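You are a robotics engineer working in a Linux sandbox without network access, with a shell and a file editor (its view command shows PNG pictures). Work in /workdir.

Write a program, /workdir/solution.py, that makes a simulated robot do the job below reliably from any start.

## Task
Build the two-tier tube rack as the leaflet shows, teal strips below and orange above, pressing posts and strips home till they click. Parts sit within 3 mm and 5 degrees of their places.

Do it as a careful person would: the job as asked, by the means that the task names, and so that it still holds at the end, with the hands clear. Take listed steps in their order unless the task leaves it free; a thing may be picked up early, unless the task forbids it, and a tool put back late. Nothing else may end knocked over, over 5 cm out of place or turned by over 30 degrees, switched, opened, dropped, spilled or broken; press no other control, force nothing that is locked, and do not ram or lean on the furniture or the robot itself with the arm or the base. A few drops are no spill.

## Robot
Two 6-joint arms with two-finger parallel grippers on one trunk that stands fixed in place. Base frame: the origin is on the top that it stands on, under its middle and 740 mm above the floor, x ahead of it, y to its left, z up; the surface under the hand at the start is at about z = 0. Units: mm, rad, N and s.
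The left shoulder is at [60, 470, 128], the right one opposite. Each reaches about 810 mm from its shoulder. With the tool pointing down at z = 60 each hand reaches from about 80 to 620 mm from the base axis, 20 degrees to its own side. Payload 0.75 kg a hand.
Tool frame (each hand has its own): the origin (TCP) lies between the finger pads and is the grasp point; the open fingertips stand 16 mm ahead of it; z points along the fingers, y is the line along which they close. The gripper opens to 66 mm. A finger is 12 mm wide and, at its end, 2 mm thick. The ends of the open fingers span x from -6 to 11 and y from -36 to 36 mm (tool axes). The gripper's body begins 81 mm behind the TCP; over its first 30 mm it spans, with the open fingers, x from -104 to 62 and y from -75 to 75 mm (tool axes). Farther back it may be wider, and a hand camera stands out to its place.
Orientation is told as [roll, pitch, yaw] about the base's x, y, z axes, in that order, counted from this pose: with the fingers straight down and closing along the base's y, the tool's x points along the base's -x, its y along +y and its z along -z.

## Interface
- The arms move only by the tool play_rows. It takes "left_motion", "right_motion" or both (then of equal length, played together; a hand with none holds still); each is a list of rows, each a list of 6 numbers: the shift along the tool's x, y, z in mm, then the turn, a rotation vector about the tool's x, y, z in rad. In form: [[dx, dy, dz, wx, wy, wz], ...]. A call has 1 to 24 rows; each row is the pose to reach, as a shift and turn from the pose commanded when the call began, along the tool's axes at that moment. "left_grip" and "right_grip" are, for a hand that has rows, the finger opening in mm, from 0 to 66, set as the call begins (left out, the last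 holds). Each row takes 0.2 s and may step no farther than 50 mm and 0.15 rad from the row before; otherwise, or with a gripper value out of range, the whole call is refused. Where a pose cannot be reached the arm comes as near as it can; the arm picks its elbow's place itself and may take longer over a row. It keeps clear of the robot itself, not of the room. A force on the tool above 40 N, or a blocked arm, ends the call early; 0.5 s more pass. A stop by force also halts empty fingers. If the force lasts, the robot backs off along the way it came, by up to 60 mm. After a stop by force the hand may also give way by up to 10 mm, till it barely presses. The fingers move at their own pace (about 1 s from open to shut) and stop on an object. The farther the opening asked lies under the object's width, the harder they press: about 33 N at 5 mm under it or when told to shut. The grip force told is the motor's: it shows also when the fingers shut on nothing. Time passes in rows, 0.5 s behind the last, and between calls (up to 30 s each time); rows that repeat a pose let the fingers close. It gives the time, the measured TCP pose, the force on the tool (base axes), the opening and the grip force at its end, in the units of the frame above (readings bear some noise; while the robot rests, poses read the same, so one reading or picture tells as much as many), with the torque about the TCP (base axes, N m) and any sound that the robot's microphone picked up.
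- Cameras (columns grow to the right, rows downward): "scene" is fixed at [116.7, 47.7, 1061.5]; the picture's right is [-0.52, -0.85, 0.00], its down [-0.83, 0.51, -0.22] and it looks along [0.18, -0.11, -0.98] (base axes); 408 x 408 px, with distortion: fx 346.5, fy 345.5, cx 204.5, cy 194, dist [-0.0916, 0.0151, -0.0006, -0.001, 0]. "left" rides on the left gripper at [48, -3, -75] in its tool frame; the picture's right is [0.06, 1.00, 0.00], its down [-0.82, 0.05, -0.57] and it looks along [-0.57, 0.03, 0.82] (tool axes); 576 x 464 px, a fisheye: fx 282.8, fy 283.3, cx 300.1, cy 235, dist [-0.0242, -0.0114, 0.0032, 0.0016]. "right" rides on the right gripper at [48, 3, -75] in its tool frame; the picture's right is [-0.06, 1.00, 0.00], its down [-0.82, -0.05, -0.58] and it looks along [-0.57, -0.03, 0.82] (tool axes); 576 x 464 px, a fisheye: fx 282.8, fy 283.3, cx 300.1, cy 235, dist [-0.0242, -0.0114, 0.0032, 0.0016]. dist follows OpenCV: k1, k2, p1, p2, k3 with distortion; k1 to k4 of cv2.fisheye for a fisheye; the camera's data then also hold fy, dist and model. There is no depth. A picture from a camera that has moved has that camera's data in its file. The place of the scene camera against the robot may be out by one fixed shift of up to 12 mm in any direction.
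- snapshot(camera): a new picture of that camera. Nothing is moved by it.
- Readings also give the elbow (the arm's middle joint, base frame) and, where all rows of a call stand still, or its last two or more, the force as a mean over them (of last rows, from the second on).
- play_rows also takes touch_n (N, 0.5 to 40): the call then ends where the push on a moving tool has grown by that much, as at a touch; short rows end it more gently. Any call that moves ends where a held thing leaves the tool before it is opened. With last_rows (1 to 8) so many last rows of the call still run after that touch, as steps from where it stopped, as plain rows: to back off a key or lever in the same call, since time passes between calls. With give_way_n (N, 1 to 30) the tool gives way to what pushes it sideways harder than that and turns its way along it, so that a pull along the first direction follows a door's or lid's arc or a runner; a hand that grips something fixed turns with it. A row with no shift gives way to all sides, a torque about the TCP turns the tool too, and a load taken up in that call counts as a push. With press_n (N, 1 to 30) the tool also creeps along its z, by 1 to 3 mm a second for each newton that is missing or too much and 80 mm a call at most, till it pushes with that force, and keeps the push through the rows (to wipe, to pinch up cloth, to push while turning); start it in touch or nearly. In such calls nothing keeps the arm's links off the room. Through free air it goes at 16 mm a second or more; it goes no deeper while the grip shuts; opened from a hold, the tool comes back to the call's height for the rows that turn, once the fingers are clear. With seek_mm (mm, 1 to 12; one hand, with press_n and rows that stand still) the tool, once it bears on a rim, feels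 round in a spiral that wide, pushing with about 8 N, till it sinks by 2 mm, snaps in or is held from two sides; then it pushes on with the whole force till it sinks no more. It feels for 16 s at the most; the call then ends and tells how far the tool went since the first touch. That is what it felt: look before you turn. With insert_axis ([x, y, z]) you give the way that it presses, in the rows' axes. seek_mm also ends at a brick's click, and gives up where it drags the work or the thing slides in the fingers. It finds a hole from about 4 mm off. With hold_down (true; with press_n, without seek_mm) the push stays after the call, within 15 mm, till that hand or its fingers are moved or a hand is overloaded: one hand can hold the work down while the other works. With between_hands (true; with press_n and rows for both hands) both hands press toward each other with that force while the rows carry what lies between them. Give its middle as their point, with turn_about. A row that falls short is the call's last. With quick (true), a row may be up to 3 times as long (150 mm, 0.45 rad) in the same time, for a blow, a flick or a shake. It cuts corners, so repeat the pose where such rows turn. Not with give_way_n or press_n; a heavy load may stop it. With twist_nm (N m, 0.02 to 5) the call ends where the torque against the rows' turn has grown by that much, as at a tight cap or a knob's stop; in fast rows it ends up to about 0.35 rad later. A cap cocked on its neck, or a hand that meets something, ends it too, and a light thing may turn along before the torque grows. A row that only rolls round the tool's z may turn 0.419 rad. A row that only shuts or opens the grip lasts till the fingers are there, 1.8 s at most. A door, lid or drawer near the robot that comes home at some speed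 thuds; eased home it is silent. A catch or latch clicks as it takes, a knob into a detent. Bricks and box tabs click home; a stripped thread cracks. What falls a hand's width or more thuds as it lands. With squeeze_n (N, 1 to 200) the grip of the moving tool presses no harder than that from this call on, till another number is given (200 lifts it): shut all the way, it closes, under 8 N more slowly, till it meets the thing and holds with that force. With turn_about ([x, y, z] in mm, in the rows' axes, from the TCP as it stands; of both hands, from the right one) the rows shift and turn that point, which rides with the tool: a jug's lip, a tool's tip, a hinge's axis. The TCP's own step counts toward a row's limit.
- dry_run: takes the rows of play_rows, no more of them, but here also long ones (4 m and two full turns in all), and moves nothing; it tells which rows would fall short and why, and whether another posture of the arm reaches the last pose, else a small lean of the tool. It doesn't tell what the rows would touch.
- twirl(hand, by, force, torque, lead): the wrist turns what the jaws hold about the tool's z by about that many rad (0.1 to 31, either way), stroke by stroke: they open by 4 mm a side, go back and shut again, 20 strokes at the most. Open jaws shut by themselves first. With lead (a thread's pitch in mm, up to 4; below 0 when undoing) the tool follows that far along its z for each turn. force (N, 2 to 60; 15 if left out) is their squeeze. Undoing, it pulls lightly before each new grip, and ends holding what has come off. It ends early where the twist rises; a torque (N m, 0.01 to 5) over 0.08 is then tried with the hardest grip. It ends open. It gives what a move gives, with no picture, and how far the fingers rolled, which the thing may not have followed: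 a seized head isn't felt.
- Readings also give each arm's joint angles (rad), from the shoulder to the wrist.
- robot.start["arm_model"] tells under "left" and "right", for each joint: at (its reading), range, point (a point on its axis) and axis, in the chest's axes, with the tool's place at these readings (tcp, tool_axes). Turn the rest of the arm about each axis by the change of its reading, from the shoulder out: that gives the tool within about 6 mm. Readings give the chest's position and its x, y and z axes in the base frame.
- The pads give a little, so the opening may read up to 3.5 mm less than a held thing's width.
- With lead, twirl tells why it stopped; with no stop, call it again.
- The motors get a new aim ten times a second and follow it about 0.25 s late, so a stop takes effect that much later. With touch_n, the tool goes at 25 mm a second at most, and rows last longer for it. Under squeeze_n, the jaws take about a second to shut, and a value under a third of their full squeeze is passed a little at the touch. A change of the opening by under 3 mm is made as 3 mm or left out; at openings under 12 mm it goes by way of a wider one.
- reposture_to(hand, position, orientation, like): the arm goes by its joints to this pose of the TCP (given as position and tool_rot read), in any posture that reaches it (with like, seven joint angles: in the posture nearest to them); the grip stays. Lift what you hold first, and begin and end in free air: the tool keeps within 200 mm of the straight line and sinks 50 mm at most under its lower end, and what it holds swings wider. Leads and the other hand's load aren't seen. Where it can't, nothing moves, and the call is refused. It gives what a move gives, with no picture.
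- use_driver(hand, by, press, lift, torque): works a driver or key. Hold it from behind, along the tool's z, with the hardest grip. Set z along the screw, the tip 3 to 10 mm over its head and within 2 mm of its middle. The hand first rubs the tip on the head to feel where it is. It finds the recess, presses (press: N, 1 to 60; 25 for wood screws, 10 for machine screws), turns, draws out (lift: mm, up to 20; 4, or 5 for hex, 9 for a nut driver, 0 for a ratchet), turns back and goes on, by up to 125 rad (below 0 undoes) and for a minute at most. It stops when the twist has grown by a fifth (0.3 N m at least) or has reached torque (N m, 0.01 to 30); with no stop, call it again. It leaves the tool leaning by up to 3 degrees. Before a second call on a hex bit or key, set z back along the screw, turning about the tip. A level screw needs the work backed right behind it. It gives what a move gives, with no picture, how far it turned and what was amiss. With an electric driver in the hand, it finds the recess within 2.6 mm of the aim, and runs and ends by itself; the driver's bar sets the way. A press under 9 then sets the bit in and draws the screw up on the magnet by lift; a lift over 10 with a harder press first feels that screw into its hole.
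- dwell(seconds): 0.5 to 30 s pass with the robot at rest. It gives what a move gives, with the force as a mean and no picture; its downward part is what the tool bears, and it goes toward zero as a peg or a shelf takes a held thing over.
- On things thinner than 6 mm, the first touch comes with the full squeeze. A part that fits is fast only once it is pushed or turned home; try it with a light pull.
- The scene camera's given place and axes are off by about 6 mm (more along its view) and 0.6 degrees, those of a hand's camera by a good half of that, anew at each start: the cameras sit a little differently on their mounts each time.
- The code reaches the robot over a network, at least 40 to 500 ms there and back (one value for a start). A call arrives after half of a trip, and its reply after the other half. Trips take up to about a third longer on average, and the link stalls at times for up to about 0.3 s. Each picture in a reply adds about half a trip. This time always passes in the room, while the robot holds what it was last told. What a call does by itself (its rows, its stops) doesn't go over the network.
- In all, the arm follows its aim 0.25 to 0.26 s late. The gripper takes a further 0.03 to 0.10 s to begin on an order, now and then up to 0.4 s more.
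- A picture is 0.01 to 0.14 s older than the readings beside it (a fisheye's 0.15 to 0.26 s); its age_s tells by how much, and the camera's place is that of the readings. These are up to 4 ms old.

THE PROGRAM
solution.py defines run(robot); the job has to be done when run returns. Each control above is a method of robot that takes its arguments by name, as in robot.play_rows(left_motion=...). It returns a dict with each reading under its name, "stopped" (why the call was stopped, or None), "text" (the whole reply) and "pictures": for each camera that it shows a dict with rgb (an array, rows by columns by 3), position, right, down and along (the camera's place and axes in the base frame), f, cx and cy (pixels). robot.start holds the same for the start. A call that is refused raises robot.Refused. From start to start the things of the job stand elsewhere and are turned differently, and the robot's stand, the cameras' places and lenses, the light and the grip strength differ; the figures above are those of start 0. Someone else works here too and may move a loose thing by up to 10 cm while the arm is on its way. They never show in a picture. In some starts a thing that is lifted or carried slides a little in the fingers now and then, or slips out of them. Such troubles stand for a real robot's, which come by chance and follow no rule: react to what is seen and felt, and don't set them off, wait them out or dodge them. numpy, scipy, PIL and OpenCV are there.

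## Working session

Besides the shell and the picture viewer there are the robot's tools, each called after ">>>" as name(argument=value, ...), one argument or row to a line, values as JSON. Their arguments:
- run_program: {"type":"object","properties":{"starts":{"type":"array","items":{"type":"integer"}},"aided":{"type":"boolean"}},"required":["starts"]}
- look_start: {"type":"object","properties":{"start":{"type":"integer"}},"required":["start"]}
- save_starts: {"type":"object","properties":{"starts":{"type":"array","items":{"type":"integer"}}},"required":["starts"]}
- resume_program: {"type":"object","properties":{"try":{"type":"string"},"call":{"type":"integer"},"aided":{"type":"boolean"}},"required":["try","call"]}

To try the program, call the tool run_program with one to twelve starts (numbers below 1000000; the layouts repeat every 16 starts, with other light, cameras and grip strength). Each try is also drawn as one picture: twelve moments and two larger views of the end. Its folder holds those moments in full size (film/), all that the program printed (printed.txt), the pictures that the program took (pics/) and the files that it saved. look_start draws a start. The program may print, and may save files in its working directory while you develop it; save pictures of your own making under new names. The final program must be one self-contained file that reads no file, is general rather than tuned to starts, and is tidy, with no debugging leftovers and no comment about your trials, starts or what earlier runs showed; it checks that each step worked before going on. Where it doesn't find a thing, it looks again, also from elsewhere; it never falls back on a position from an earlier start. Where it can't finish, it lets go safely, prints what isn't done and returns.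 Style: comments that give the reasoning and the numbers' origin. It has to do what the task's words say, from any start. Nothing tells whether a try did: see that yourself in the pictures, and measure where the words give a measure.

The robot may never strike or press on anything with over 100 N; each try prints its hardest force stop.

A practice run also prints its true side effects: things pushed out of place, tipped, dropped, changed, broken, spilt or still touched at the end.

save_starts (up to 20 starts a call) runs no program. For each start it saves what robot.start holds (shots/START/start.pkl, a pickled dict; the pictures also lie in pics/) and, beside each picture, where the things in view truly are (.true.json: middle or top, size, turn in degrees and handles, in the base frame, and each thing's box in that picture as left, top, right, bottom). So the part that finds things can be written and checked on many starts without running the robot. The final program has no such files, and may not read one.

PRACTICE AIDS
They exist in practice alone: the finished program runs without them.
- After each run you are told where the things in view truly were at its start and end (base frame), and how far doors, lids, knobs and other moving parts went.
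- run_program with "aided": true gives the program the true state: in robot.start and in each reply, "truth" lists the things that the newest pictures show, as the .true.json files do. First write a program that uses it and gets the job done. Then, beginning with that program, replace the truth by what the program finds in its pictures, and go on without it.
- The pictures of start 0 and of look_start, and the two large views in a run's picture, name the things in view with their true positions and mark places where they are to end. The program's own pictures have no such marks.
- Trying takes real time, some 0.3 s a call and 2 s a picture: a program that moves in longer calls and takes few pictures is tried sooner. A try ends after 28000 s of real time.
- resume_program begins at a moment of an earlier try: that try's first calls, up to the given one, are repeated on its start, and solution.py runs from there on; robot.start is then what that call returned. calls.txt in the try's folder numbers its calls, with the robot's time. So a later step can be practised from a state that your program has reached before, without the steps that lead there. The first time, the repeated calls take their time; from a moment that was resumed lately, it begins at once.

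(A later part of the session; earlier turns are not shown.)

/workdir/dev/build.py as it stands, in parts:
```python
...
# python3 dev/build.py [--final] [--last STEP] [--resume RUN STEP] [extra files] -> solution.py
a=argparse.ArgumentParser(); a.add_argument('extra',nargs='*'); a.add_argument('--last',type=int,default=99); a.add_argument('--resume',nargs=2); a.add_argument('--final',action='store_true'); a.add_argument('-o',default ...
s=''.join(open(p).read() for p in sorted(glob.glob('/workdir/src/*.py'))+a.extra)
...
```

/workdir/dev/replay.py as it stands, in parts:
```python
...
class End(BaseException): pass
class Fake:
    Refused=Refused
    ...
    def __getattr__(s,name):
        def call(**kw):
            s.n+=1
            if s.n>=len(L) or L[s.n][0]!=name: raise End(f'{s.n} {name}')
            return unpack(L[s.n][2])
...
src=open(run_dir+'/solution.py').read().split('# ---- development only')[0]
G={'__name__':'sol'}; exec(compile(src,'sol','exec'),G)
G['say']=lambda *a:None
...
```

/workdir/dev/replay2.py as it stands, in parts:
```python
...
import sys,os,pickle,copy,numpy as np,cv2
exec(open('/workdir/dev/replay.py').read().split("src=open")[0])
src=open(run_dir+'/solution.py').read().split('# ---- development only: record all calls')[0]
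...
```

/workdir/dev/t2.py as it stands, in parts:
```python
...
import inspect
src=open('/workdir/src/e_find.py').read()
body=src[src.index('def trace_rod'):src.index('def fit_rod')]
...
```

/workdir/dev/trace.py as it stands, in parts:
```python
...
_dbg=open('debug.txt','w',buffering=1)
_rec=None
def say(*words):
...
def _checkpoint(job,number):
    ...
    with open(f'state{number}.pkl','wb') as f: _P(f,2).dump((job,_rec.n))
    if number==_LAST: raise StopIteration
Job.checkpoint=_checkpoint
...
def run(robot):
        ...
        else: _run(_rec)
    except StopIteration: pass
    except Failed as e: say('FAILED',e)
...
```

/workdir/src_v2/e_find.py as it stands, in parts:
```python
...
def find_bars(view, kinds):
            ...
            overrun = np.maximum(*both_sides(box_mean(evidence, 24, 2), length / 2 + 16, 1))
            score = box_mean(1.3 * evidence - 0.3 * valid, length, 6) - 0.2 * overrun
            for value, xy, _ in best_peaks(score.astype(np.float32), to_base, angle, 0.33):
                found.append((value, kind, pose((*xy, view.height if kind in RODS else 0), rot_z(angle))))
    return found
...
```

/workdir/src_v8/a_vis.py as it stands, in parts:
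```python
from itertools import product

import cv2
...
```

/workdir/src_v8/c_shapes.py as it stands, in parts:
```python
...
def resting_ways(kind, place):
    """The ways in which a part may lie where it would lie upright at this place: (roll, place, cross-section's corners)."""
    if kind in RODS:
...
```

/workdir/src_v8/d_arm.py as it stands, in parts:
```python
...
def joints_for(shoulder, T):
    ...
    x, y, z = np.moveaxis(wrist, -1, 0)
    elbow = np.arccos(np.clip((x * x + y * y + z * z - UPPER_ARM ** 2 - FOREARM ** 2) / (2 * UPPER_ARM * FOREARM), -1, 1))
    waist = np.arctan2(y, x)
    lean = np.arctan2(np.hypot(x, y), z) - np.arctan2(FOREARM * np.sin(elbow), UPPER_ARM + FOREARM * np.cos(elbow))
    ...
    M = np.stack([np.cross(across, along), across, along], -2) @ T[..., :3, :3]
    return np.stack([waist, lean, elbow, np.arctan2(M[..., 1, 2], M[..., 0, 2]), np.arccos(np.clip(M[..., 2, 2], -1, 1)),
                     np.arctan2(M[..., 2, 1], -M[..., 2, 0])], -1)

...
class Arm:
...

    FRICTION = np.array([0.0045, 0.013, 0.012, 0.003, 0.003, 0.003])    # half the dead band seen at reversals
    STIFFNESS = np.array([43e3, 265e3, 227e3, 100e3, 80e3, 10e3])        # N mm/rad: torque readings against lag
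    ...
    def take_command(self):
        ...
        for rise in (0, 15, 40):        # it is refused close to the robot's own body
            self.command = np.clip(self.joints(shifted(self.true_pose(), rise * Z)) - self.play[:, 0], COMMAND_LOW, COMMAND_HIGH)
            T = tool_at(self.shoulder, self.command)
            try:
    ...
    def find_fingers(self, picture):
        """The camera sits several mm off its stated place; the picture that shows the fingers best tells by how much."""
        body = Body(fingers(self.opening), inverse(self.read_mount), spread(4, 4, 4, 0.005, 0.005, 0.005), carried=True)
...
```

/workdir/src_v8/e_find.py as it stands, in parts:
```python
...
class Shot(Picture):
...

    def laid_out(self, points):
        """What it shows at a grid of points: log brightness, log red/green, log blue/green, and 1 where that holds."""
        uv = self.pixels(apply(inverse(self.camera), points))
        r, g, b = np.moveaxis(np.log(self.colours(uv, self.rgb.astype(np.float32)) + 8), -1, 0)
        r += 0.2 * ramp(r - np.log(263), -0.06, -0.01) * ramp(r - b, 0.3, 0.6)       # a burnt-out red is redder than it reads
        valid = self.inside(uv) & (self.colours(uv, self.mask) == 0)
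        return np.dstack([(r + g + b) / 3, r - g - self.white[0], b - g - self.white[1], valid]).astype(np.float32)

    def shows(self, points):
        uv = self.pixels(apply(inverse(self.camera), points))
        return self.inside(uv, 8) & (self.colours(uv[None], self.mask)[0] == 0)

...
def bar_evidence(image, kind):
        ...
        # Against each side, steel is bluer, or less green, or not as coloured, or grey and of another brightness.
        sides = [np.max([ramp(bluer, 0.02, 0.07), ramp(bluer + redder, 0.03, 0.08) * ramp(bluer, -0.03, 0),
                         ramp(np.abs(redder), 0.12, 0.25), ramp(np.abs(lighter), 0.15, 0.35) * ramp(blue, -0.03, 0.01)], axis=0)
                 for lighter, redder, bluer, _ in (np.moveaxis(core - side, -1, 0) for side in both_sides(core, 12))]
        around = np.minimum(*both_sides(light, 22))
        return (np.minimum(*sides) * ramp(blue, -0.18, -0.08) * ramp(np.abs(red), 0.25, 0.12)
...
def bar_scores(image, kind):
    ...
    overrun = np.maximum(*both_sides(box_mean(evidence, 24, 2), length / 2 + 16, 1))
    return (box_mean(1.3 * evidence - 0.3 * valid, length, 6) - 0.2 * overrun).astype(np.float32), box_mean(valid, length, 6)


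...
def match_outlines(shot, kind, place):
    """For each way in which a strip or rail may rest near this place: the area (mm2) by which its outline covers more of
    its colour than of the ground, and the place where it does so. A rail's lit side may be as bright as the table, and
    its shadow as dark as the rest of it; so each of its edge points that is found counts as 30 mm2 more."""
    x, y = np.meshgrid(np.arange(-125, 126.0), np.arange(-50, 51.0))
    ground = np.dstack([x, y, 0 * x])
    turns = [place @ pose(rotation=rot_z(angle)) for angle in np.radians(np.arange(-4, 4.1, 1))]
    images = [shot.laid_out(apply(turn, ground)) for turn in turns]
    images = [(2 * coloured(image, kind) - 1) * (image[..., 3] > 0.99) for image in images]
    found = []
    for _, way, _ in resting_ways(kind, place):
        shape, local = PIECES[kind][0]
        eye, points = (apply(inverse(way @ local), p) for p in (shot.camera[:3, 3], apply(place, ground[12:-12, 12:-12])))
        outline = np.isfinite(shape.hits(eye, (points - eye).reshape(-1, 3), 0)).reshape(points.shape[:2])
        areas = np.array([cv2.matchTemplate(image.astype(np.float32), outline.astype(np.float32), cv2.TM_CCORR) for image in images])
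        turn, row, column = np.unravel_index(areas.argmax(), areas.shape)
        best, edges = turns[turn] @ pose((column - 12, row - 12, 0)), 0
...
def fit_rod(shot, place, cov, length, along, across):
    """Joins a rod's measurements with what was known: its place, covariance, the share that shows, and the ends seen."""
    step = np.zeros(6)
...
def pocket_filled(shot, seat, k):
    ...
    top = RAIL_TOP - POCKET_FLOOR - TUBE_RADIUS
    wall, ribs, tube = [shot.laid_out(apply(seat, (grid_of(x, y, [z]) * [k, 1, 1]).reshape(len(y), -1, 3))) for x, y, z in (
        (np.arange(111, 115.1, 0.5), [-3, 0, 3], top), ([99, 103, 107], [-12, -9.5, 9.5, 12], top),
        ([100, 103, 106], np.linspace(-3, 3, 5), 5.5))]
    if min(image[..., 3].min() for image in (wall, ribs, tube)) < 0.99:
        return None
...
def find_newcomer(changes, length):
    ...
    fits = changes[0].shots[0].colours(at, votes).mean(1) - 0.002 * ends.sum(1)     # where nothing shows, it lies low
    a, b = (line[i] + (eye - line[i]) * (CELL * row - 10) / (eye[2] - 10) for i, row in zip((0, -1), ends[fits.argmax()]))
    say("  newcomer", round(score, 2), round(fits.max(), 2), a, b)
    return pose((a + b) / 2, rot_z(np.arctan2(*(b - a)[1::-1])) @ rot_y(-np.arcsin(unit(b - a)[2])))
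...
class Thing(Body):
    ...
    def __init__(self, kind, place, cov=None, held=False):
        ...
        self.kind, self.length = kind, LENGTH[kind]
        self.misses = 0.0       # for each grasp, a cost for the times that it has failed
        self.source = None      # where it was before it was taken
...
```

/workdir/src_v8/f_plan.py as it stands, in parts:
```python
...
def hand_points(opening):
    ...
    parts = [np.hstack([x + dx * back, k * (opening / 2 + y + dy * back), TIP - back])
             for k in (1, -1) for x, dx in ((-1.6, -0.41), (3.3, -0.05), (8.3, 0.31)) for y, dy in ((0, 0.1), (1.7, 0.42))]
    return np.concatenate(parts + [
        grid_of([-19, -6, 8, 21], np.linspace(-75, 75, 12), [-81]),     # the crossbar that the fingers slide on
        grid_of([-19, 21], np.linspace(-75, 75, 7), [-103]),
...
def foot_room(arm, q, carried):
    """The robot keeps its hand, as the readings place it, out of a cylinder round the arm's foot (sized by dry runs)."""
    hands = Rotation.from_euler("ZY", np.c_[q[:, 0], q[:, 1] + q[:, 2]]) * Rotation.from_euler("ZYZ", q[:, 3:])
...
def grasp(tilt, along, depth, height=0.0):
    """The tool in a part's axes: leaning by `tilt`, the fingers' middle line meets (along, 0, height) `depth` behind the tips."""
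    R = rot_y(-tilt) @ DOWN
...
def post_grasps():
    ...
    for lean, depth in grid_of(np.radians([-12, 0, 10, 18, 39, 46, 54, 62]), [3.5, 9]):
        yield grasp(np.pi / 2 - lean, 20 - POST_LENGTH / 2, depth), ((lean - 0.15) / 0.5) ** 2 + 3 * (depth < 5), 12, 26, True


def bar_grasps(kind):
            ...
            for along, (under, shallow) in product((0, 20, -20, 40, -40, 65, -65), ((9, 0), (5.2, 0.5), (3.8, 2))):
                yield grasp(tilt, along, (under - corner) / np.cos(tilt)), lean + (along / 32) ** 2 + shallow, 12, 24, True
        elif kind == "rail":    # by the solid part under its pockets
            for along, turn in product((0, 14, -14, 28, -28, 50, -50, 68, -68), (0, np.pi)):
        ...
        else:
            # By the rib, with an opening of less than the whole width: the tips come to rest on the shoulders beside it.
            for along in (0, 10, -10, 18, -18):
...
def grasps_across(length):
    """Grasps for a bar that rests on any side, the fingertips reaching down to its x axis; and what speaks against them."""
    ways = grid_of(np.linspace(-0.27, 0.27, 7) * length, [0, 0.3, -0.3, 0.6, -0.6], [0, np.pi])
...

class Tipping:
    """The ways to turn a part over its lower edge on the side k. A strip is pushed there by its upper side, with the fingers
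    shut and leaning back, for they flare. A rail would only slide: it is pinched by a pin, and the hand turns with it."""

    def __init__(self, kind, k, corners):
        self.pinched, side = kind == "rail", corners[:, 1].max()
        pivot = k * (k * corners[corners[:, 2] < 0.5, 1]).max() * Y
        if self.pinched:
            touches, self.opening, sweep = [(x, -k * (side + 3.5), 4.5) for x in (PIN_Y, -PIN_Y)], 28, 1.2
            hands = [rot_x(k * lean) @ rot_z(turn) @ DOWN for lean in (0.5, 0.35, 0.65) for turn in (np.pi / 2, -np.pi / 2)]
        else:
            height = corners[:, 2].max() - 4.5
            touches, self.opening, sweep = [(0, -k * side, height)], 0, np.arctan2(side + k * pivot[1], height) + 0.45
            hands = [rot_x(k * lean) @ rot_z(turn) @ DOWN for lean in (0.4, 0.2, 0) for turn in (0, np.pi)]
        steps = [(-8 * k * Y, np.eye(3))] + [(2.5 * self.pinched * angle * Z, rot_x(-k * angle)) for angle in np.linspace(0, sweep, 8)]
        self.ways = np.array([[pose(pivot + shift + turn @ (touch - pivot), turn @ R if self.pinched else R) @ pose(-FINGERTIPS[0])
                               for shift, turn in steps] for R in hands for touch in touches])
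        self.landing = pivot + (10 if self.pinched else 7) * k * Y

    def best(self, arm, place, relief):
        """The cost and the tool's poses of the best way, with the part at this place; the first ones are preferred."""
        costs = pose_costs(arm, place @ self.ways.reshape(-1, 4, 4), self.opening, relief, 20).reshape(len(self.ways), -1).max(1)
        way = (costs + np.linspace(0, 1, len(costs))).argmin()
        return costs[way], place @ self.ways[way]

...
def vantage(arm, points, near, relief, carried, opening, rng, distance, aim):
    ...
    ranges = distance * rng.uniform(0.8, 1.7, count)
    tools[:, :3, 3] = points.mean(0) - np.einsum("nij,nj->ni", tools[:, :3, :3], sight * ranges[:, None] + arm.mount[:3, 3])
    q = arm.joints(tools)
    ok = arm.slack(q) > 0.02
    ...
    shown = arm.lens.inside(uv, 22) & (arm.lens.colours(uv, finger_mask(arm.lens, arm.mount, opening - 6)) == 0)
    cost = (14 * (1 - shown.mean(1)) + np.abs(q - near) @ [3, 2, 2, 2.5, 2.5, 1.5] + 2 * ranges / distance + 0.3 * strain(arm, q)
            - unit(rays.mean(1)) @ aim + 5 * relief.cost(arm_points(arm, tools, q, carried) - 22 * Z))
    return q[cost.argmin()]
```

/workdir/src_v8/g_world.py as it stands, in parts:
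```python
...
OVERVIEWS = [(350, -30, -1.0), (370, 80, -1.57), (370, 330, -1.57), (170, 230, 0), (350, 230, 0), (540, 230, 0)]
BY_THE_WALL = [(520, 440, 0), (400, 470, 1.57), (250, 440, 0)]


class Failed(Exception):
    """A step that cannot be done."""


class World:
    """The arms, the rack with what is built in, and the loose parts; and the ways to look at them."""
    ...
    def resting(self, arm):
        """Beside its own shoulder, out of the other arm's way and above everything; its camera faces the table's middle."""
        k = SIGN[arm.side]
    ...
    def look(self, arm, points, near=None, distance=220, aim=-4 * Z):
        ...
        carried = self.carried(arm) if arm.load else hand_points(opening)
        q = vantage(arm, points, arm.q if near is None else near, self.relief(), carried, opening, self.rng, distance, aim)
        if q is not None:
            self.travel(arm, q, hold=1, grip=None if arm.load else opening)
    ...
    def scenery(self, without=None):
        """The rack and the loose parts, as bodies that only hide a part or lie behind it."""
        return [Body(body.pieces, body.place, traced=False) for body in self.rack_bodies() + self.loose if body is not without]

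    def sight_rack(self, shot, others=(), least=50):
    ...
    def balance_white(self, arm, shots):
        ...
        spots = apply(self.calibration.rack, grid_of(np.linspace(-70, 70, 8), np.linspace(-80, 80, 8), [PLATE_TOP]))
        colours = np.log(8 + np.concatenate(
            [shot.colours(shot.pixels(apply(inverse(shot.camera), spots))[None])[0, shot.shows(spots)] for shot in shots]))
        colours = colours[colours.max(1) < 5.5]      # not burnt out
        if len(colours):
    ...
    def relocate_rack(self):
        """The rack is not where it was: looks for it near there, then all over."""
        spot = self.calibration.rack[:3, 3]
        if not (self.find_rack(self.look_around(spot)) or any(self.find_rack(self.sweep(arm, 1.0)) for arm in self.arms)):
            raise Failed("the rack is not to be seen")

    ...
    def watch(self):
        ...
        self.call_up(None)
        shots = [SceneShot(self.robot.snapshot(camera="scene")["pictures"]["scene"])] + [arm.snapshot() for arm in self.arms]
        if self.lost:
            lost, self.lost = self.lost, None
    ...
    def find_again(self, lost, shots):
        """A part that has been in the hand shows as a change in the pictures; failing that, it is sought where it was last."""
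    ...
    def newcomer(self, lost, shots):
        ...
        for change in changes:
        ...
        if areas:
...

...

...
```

```bash
cd /workdir && cat > dev/same.py <<'EOF'
# python3 dev/same.py RUN [FILE] : feeds a run's replies to FILE and reports the first call that differs
import sys,os,pickle,numpy as np,cv2
exec(open('/workdir/dev/replay.py').read().split("class Fake")[0])
class Fake:
    Refused=Refused
    def __init__(s): s.start=unpack(L[0][2]); s.n=0
    def __getattr__(s,name):
        def call(**kw):
            s.n+=1
            if s.n>=len(L) or L[s.n][0]!=name or set(kw)!=set(L[s.n][1]): raise End(f'{s.n} {name}')
            for k,v in kw.items():
                w=L[s.n][1][k]
                if (v!=w if isinstance(v,str) else np.shape(v)!=np.shape(w) or np.abs(np.subtract(v,w)).max()>1e-3): raise End(f'{s.n} {name} {k}')
            return unpack(L[s.n][2])
        return call
G={'__name__':'sol'}; exec(compile(open(sys.argv[2] if len(sys.argv)>2 else '/workdir/solution.py').read(),'sol','exec'),G)
cv2.setNumThreads(1); fake=Fake()
try: G['run'](fake)
except End as e: print('DIFFERS at',e)
print(sys.argv[1],fake.n+1,'of',len(L))
EOF
cat > /tmp/e1.py <<'EOF'
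exec(open('/workdir/dev/edit.py').read())
edit('a_vis.py',('from itertools import product\n','''"""Builds the two-tier tube rack in the leaflet's order: five tubes, two teal strips, four posts, two upper rails,
five tubes, two orange strips.

The joints are soft and their readings are off by degrees, while the fits leave about a millimetre. So nothing is
done by the readings alone. The hand cameras survey the table; models of the parts are fitted to the edges in close
pictures, of a part just before it is gripped, and of the held part and the rack together just before they meet; and
each picture of the rack also calibrates the arm. What error is left is found by touch.

A post or strip counts as built in when it has clicked, a tube or rail when a picture shows it in its seat. A part
that has been moved, has slid or has fallen is looked for and taken again. Units: mm, rad, N.
"""

from itertools import product
'''))
edit('c_shapes.py',('''"""The ways in which a part may lie where it would lie upright at this place: (roll, place, cross-section's corners)."""''',
 '''"""The ways in which a part may lie instead of upright at this place: (roll, place, cross-section's corners)."""'''))
edit('d_arm.py',
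('''    elbow = np.arccos(np.clip((x * x + y * y + z * z - UPPER_ARM ** 2 - FOREARM ** 2) / (2 * UPPER_ARM * FOREARM), -1, 1))
''','''    cosine = (x * x + y * y + z * z - UPPER_ARM ** 2 - FOREARM ** 2) / (2 * UPPER_ARM * FOREARM)
    elbow = np.arccos(np.clip(cosine, -1, 1))
'''),
('''    return np.stack([waist, lean, elbow, np.arctan2(M[..., 1, 2], M[..., 0, 2]), np.arccos(np.clip(M[..., 2, 2], -1, 1)),
                     np.arctan2(M[..., 2, 1], -M[..., 2, 0])], -1)''',
'''    return np.stack([waist, lean, elbow, np.arctan2(M[..., 1, 2], M[..., 0, 2]),
                     np.arccos(np.clip(M[..., 2, 2], -1, 1)), np.arctan2(M[..., 2, 1], -M[..., 2, 0])], -1)'''),
('''            self.command = np.clip(self.joints(shifted(self.true_pose(), rise * Z)) - self.play[:, 0], COMMAND_LOW, COMMAND_HIGH)
''','''            readings = self.joints(shifted(self.true_pose(), rise * Z))
            self.command = np.clip(readings - self.play[:, 0], COMMAND_LOW, COMMAND_HIGH)
'''),
('''"""The camera sits several mm off its stated place; the picture that shows the fingers best tells by how much."""''',
 '''"""The camera sits several mm off its stated place; the best picture of the fingers tells by how much."""'''),
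("# half the dead band seen at reversals","# half the dead band at a reversal"),
)
edit('e_find.py',
('''        r += 0.2 * ramp(r - np.log(263), -0.06, -0.01) * ramp(r - b, 0.3, 0.6)       # a burnt-out red is redder than it reads
''','''        # A burnt-out red is redder than it reads.
        r += 0.2 * ramp(r - np.log(263), -0.06, -0.01) * ramp(r - b, 0.3, 0.6)
'''),
(('''        sides = [np.max([ramp(bluer''','''        around = np.minimum'''),'''        steps = [np.moveaxis(core - side, -1, 0) for side in both_sides(core, 12)]
        sides = [np.max([ramp(bluer, 0.02, 0.07),
                         ramp(bluer + redder, 0.03, 0.08) * ramp(bluer, -0.03, 0),
                         ramp(np.abs(redder), 0.12, 0.25),
                         ramp(np.abs(lighter), 0.15, 0.35) * ramp(blue, -0.03, 0.01)], axis=0)
                 for lighter, redder, bluer, _ in steps]
'''),
('''    return (box_mean(1.3 * evidence - 0.3 * valid, length, 6) - 0.2 * overrun).astype(np.float32), box_mean(valid, length, 6)
''','''    score = box_mean(1.3 * evidence - 0.3 * valid, length, 6) - 0.2 * overrun
    return score.astype(np.float32), box_mean(valid, length, 6)
'''),
(('''    """For each way in which a strip or rail may rest near''','''    x, y = np.meshgrid(np.arange(-125'''),'''    """For each way in which a strip or rail may rest near this place: the area (mm2) by which its outline covers more
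    of its colour than of the ground, and the place where it does so.

    A rail's lit side may be as bright as the table, and its shadow as dark as the rest of it; so each of its edge
    points that is found counts as 30 mm2 more.
    """
'''),
('''    images = [(2 * coloured(image, kind) - 1) * (image[..., 3] > 0.99) for image in images]
''','''    images = [((2 * coloured(image, kind) - 1) * (image[..., 3] > 0.99)).astype(np.float32) for image in images]
'''),
(('''        eye, points = (apply(inverse(way @ local), p)''','''        turn, row, column'''),'''        to_shape = inverse(way @ local)
        eye, points = apply(to_shape, shot.camera[:3, 3]), apply(to_shape, apply(place, ground[12:-12, 12:-12]))
        outline = np.isfinite(shape.hits(eye, (points - eye).reshape(-1, 3), 0)).reshape(points.shape[:2])
        areas = np.array([cv2.matchTemplate(image, outline.astype(np.float32), cv2.TM_CCORR) for image in images])
'''),
('''"""Joins a rod's measurements with what was known: its place, covariance, the share that shows, and the ends seen."""''',
 '''"""Joins a rod's measurements with what was known: its place, covariance, the share that shows, the ends seen."""'''),
(('''    wall, ribs, tube = [shot.laid_out''','''    if min(image[..., 3].min()'''),'''
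    def patch(x, y, z):
        return shot.laid_out(apply(seat, (grid_of(x, y, [z]) * [k, 1, 1]).reshape(len(y), -1, 3)))

    wall = patch(np.arange(111, 115.1, 0.5), [-3, 0, 3], top)
    ribs = patch([99, 103, 107], [-12, -9.5, 9.5, 12], top)
    tube = patch([100, 103, 106], np.linspace(-3, 3, 5), 5.5)
'''),
('''    a, b = (line[i] + (eye - line[i]) * (CELL * row - 10) / (eye[2] - 10) for i, row in zip((0, -1), ends[fits.argmax()]))
''','''    a, b = line[[0, -1]] + (eye - line[[0, -1]]) * (CELL * ends[fits.argmax(), :, None] - 10) / (eye[2] - 10)
'''),
('''        self.misses = 0.0 ''','''        self.score = 0.0        # how well it showed when it was found
        self.misses = 0.0 '''),
)
edit('f_plan.py',
('''             for k in (1, -1) for x, dx in ((-1.6, -0.41), (3.3, -0.05), (8.3, 0.31)) for y, dy in ((0, 0.1), (1.7, 0.42))]
''','''             for k in (1, -1) for x, dx in ((-1.6, -0.41), (3.3, -0.05), (8.3, 0.31))
             for y, dy in ((0, 0.1), (1.7, 0.42))]
'''),
('''"""The robot keeps its hand, as the readings place it, out of a cylinder round the arm's foot (sized by dry runs)."""''',
 '''"""The robot keeps its hand, as the readings place it, out of a cylinder round its foot (sized with dry_run)."""'''),
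('''    """The tool in a part's axes: leaning by `tilt`, the fingers' middle line meets (along, 0, height) `depth` behind the tips."""''',
 '''    """The tool in a part's axes, leaning by `tilt`, with the point (along, 0, height) `depth` behind the fingertips."""'''),
('''        yield grasp(np.pi / 2 - lean, 20 - POST_LENGTH / 2, depth), ((lean - 0.15) / 0.5) ** 2 + 3 * (depth < 5), 12, 26, True
''','''        dislike = ((lean - 0.15) / 0.5) ** 2 + 3 * (depth < 5)
        yield grasp(np.pi / 2 - lean, 20 - POST_LENGTH / 2, depth), dislike, 12, 26, True
'''),
('''                yield grasp(tilt, along, (under - corner) / np.cos(tilt)), lean + (along / 32) ** 2 + shallow, 12, 24, True
''','''                depth = (under - corner) / np.cos(tilt)
                yield grasp(tilt, along, depth), lean + (along / 32) ** 2 + shallow, 12, 24, True
'''),
('''# By the rib, with an opening of less than the whole width: the tips come to rest on the shoulders beside it.''',
 '''# By the rib, opened by less than the whole width: the tips come to rest on the shoulders beside it.'''),
(('''    """Grasps for a bar that rests on any side''','''class Tipping'''),'''    """Grasps for a bar that rests on any side, the fingertips down at its x axis; and what speaks against them."""
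    ways = grid_of(np.linspace(-0.27, 0.27, 7) * length, [0, 0.3, -0.3, 0.6, -0.6], [0, np.pi])
    poses = [pose(rotation=rot_z(turn)) @ grasp(tilt, along, 0, 5 * abs(np.sin(tilt))) for along, tilt, turn in ways]
    return np.array(poses), (ways / [0.15 * length, 0.5, np.inf]) ** 2 @ np.ones(3)


'''),
(('''    """The ways to turn a part over its lower edge''','''    def __init__(self, kind, k, corners)'''),'''    """The ways to turn a part over its lower edge on the side k.

    A strip is pushed there by its upper side, with the fingers shut and leaning back, for they flare. A rail would
    only slide: it is pinched by a pin, and the hand turns with it.
    """

'''),
('''            hands = [rot_x(k * lean) @ rot_z(turn) @ DOWN for lean in (0.5, 0.35, 0.65) for turn in (np.pi / 2, -np.pi / 2)]
''','''            leans, headings = (0.5, 0.35, 0.65), (np.pi / 2, -np.pi / 2)
'''),
('''            hands = [rot_x(k * lean) @ rot_z(turn) @ DOWN for lean in (0.4, 0.2, 0) for turn in (0, np.pi)]
''','''            leans, headings = (0.4, 0.2, 0), (0, np.pi)
'''),
(('''        steps = [(-8 * k * Y, np.eye(3))]''','''        self.landing'''),'''        hands = [rot_x(k * lean) @ rot_z(heading) @ DOWN for lean, heading in product(leans, headings)]
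        steps = [(-8 * k * Y, np.eye(3))]
        steps += [(2.5 * self.pinched * angle * Z, rot_x(-k * angle)) for angle in np.linspace(0, sweep, 8)]
        tips = [[pose(pivot + shift + turn @ (touch - pivot), turn @ R if self.pinched else R) for shift, turn in steps]
                for R, touch in product(hands, touches)]
        self.ways = np.array(tips) @ pose(-FINGERTIPS[0])
'''),
('''        costs = pose_costs(arm, place @ self.ways.reshape(-1, 4, 4), self.opening, relief, 20).reshape(len(self.ways), -1).max(1)
''','''        costs = pose_costs(arm, place @ self.ways.reshape(-1, 4, 4), self.opening, relief, 20)
        costs = costs.reshape(len(self.ways), -1).max(1)
'''),
('''    tools[:, :3, 3] = points.mean(0) - np.einsum("nij,nj->ni", tools[:, :3, :3], sight * ranges[:, None] + arm.mount[:3, 3])
''','''    ahead = sight * ranges[:, None] + arm.mount[:3, 3]
    tools[:, :3, 3] = points.mean(0) - np.einsum("nij,nj->ni", tools[:, :3, :3], ahead)
'''),
('''    cost = (14 * (1 - shown.mean(1)) + np.abs(q - near) @ [3, 2, 2, 2.5, 2.5, 1.5] + 2 * ranges / distance + 0.3 * strain(arm, q)
            - unit(rays.mean(1)) @ aim + 5 * relief.cost(arm_points(arm, tools, q, carried) - 22 * Z))''',
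'''    cost = (14 * (1 - shown.mean(1)) + np.abs(q - near) @ [3, 2, 2, 2.5, 2.5, 1.5] + 2 * ranges / distance
            + 0.3 * strain(arm, q) - unit(rays.mean(1)) @ aim
            + 5 * relief.cost(arm_points(arm, tools, q, carried) - 22 * Z))'''),
)
edit('g_world.py',
('''"""Beside its own shoulder, out of the other arm's way and above everything; its camera faces the table's middle."""''',
 '''"""Beside its shoulder, out of the other arm's way and above everything, the camera facing the table."""'''),
('''        q = vantage(arm, points, arm.q if near is None else near, self.relief(), carried, opening, self.rng, distance, aim)
''','''        near = arm.q if near is None else near
        q = vantage(arm, points, near, self.relief(), carried, opening, self.rng, distance, aim)
'''),
('''        return [Body(body.pieces, body.place, traced=False) for body in self.rack_bodies() + self.loose if body is not without]
''','''        bodies = self.rack_bodies() + self.loose
        return [Body(body.pieces, body.place, traced=False) for body in bodies if body is not without]
'''),
('''        colours = np.log(8 + np.concatenate(
            [shot.colours(shot.pixels(apply(inverse(shot.camera), spots))[None])[0, shot.shows(spots)] for shot in shots]))
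''','''        colours = [shot.colours(shot.project(spots)[None])[0, shot.shows(spots)] for shot in shots]
        colours = np.log(8 + np.concatenate(colours))
'''),
('''        spot = self.calibration.rack[:3, 3]
        if not (self.find_rack(self.look_around(spot)) or any(self.find_rack(self.sweep(arm, 1.0)) for arm in self.arms)):
''','''        found = self.find_rack(self.look_around(self.calibration.rack[:3, 3]))
        if not (found or any(self.find_rack(self.sweep(arm, 1.0)) for arm in self.arms)):
'''),
('''        shots = [SceneShot(self.robot.snapshot(camera="scene")["pictures"]["scene"])] + [arm.snapshot() for arm in self.arms]
''','''        scene = SceneShot(self.robot.snapshot(camera="scene")["pictures"]["scene"])
        shots = [scene] + [arm.snapshot() for arm in self.arms]
'''),
('''"""A part that has been in the hand shows as a change in the pictures; failing that, it is sought where it was last."""''',
 '''"""A part that was in the hand shows as a change in the pictures; else it is sought where it was last."""'''),
('''        for change in changes:
            change.leave_out(Thing(kind, lost.source).line(30) + 10 * Z * (kind not in RODS), 28 if kind == "rail" else 19)
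''','''        gap = Thing(kind, lost.source).line(30) + 10 * Z * (kind not in RODS)      # where it was taken from
        for change in changes:
            change.leave_out(gap, 28 if kind == "rail" else 19)
'''),
('''"""Lists the parts of these kinds that the pictures show; while some are lacking, doubtful ones get a closer look."""''',
 '''"""Lists the parts of these kinds in the pictures; while some are lacking, doubtful ones get a closer look."""'''),
('''"""Adds the parts that clearly show to the loose ones, as far as any are lacking. Gives the rest, likeliest first."""''',
 '''"""Adds the parts that clearly show to the loose ones, while any are lacking. Gives the rest, best first."""'''),
('''        areas = [max(match_outlines(shot, kind, place), key=lambda match: match[0]) for shot in thing.best_shots(shots)[:2]]
''','''        areas = [max(match_outlines(shot, kind, place), key=lambda match: match[0])
                 for shot in thing.best_shots(shots)[:2]]
'''),
(('''

LEAST_AREA = {''',None),''),
('''BY_THE_WALL = [(520, 440, 0), (400, 470, 1.57), (250, 440, 0)]
''','''BY_THE_WALL = [(520, 440, 0), (400, 470, 1.57), (250, 440, 0)]

# To be believed, a part must show this share of its length in a plan view, and then this share of its edges (few, for
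# a post's ring or a strip's faint creases). A tumbled one must cover this area: about half of its narrowest outline.
LEAST_SCORE = {"tube": 0.4, "post": 0.45, "teal strip": 0.33, "orange strip": 0.33, "rail": 0.33}
LEAST_SUPPORT = {"tube": 0.55, "post": 0.33, "teal strip": 0.35, "orange strip": 0.35, "rail": 0.55}
LEAST_AREA = {"strip": 1000, "rail": 2200}
'''),
)
edit('e_find.py',
('''    def laid_out(self, points):
        """What it shows at a grid of points: log brightness, log red/green, log blue/green, and 1 where that holds."""
        uv = self.pixels(apply(inverse(self.camera), points))
''','''    def project(self, points):
        return self.pixels(apply(inverse(self.camera), points))

    def laid_out(self, points):
        """What it shows at a grid of points: log brightness, log red/green, log blue/green, and 1 where that holds."""
        uv = self.project(points)
'''),
('''    def shows(self, points):
        uv = self.pixels(apply(inverse(self.camera), points))
''','''    def shows(self, points):
        uv = self.project(points)
'''))
edit('h_job.py',
('''        plans = [[Plan(thing, start, end, seat) for end, seat in zip(ends, seats)] for thing, start in zip(things, starts)]
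''','''        plans = [[Plan(thing, start, end, seat) for end, seat in zip(ends, seats)]
                 for thing, start in zip(things, starts)]
'''),
('''            i, j = max(pairs, key=lambda p: np.linalg.norm((rack @ seats[p[1]])[:3, 3] - plans[p[0]][p[1]].arm.shoulder))
''','''            far = [np.linalg.norm((rack @ seats[j])[:3, 3] - plans[i][j].arm.shoulder) for i, j in pairs]
            i, j = pairs[np.argmax(far)]
'''),
('''                now, later = (holds(self.arms, kind, thing.place, self.relief(thing, finished)) for finished in (False, True))
''','''                now = holds(self.arms, kind, thing.place, self.relief(thing))
                later = holds(self.arms, kind, thing.place, self.relief(thing, finished=True))
'''),
('''            fits = [fit_rod(shot, place, cov, thing.length, 25 if afresh else 14, 10 if afresh else 7) for place in places]
''','''            along, across = (25, 10) if afresh else (14, 7)
            fits = [fit_rod(shot, place, cov, thing.length, along, across) for place in places]
'''),
('''                trial.cov = align(shot, shot.camera, np.zeros((6, 6)), [trial] + self.scenery(thing), shot.mask, 3)[1][6:12, 6:12]
''','''                self.fit_alone(shot, trial, thing)
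'''),
('''            cov = trial.cov
            place, there = trial.place, share > 0.35 or trial.seen > 11 and trial.support > (0.33 if thing.standing else 0.45)
''','''            place, cov = trial.place, trial.cov
            there = share > 0.35 or trial.seen > 11 and trial.support > (0.33 if thing.standing else 0.45)
'''),
('''    def refit(self, thing, shot, afresh=False):''','''    def fit_alone(self, shot, body, instead_of=None):
        """Fits one body amid the rest, taking the camera's place as given."""
        bodies = [body] + self.scenery(instead_of)
        body.cov = align(shot, shot.camera, np.zeros((6, 6)), bodies, shot.mask, 3)[1][6:12, 6:12]

    def refit(self, thing, shot, afresh=False):'''),
('''            shot = self.look(arm, thing.line(5), arm.joints(plan.source @ plan.grasp), 200, 30 * (0.3 * k * thing.place[:3, 1] - Z))
''','''            aim = 30 * (0.3 * k * thing.place[:3, 1] - Z)
            shot = self.look(arm, thing.line(5), arm.joints(plan.source @ plan.grasp), 200, aim)
'''),
('''        if cost > 6 and self.carry_off(thing, shifted(thing.place, 4 * Z), 2 * corners[:, 1].max() + 14, min(cost, TIGHTEST),
''','''        opening = 2 * corners[:, 1].max() + 14
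        if cost > 6 and self.carry_off(thing, shifted(thing.place, 4 * Z), opening, min(cost, TIGHTEST),
'''),
('''                costs = first + pose_costs(arm, shifted(spot, 6 * Z) @ grasps, opening, relief, LIFT) + drawback(arm, spot)
''','''                last = pose_costs(arm, shifted(spot, 6 * Z) @ grasps, opening, relief, LIFT)
                costs = first + last + drawback(arm, spot)
'''),
('''        ends = holds(self.arms, thing.kind, self.calibration.rack @ dict(STEPS)[thing.kind][0], self.relief(thing), seated=True)
''','''        seat = self.calibration.rack @ dict(STEPS)[thing.kind][0]
        ends = holds(self.arms, thing.kind, seat, self.relief(thing), seated=True)
'''),
('''        if not any(self.carry_off(thing, line, width + spare, limit, drawback) for spare, limit in ((32, 12), (15, TIGHTEST + 6))):
''','''        if not (self.carry_off(thing, line, width + 32, 12, drawback)
                or self.carry_off(thing, line, width + 15, TIGHTEST + 6, drawback)):
'''),
('''        if np.abs(miss / [3.2, 3.2, 7 if kind == "rail" else 3.2]).max() > 1:      # a rail is tall enough to be held higher
''','''        if np.abs(miss / [3.2, 3.2, 7 if kind == "rail" else 3.2]).max() > 1:      # a rail may be held higher
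'''),
('''            costs = pose_costs(arm, tools, arm.opening + 11.5, self.relief(), LIFT) + np.abs(arm.joints(tools) - arm.q).sum(1)
''','''            costs = pose_costs(arm, tools, arm.opening + 11.5, self.relief(), LIFT)
            costs += np.abs(arm.joints(tools) - arm.q).sum(1)
'''),
(('''        fits = [Body(load.pieces, inverse(arm.mount) @ load.place, load.cov + more''','''    def sight_both'''),'''        near, wide = [Body(load.pieces, inverse(arm.mount) @ load.place, load.cov + more, carried=True)
                      for more in (creep, slide)]
        for body in (near, wide):
            self.fit_alone(shot, body)
        slid = wide.support > 0.5 and wide.evidence > 1.1 * near.evidence + 3.5
        # Of a post between the fingers, more or less shows with its lean: there, the share of edges found counts too.
        slid |= load.kind == "post" and wide.support > near.support + 0.17 and wide.evidence > 0.9 * near.evidence
        say("    load", "SLID" * int(slid), *[(b.seen, round(b.support, 2), round(b.evidence), step_to(load.place, arm.mount @ b.place) * [1, 1, 1, 57, 57, 57]) for b in (near, wide)])
        body = wide if slid else near
        load.place, load.cov = arm.mount @ body.place, body.cov

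'''),
('''"""Tries the part on its pins, socket or posts in a spiral of light touches, and presses it home once it sinks."""''',
 '''"""Tries the part on its pins, socket or posts in a spiral of light touches; once it sinks, presses it home."""'''),
('''            if kind == "post" and 0.45 < height / entry < 0.82:     # wedged in its socket by the arc: a light, straight push
''','''            # A post may be wedged in its socket by the arc: a light, straight push frees it.
            if kind == "post" and 0.45 < height / entry < 0.82:
'''),
('''        kind, point, home = arm.load.kind, apply(arm.load.place, keys).mean(0), apply(self.calibration.rack @ target, keys).mean(0)
''','''        kind, point = arm.load.kind, apply(arm.load.place, keys).mean(0)
        home = apply(self.calibration.rack @ target, keys).mean(0)
'''),
('''"""In a weak grip a post slides before it clicks. It is left in its socket, and the shut fingers press on its top."""''',
 '''"""In a weak grip a post slides before it clicks: it is let go, and the shut fingers press on its top."""'''),
('''                votes[part, k] += {True: 1, None: 0, False: -1}[pocket_filled(shot, self.calibration.rack @ part.place, k)]
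''','''                filled = pocket_filled(shot, self.calibration.rack @ part.place, k)
                votes[part, k] += {True: 1, None: 0, False: -1}[filled]
'''),
('''            seats = [seat for seat in seats if not any(np.allclose(part.place[:3, 3], seat[:3, 3]) for part in self.built)]
            if seats:
                return number, kind, seats
''','''            empty = [seat for seat in seats if not any(np.allclose(part.place, seat) for part in self.built)]
            if empty:
                return number, kind, empty
'''),
('''            if not moves[number] and not trouble:
                self.checkpoint(number)
''','''            if not moves[number] and not trouble:   #dev
                self.checkpoint(number)   #dev
'''),
('''        self.checkpoint(len(STEPS))

    def checkpoint(self, number):
        pass
''','''        self.checkpoint(len(STEPS))   #dev
'''),
)
EOF
python3 /tmp/e1.py; sed -i '1a def say(*w):\n    with np.printoptions(precision=1, suppress=True, linewidth=200): print(*w)' dev/env.py; python3 dev/build.py --final -o /tmp/final.py && awk 'length($0)>120' /tmp/final.py; wc /tmp/final.py; (python3 dev/same.py 026_start87 /tmp/final.py & python3 dev/same.py 026_start88 /tmp/final.py; wait)
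```

```text
  2671  18547 141160 /tmp/final.py
The rack is built.
026_start88 929 of 929
The rack is built.
026_start87 935 of 935
```

```bash
cd /workdir && cat > /tmp/e2.py <<'EOF'
exec(open('/workdir/dev/edit.py').read())
edit('h_job.py',
('''    except (Failed, Setback, robot.Refused) as reason:
        say("FAILED", reason)
''','''    except Exception as reason:     # whatever has ended the job, the hands still have to let go
        say("FAILED", reason, __import__("traceback").format_exc() * (not isinstance(reason, Failed)))
'''),
('''            except Setback as setback:
                say("SETBACK", setback)
''','''            except (Setback, self.robot.Refused) as setback:
                say("SETBACK", setback)
'''),
('''            except Setback as setback:
                print(f"Held up''','''            except (Setback, self.robot.Refused) as setback:
                print(f"Held up'''),
)
EOF
python3 /tmp/e2.py; sed -i 's/if number==_LAST: raise StopIteration/if number==_LAST: raise _Stop/; s/except StopIteration: pass/except _Stop: pass/; s/^_rec=None/_rec=None\nclass _Stop(BaseException): pass/' dev/trace.py; python3 dev/build.py && cp -r src src_v9; df -h /workdir | tail -1; du -sh runs
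```

```text
/dev/vda        252G   19G   63G  23% /
17G	runs
```

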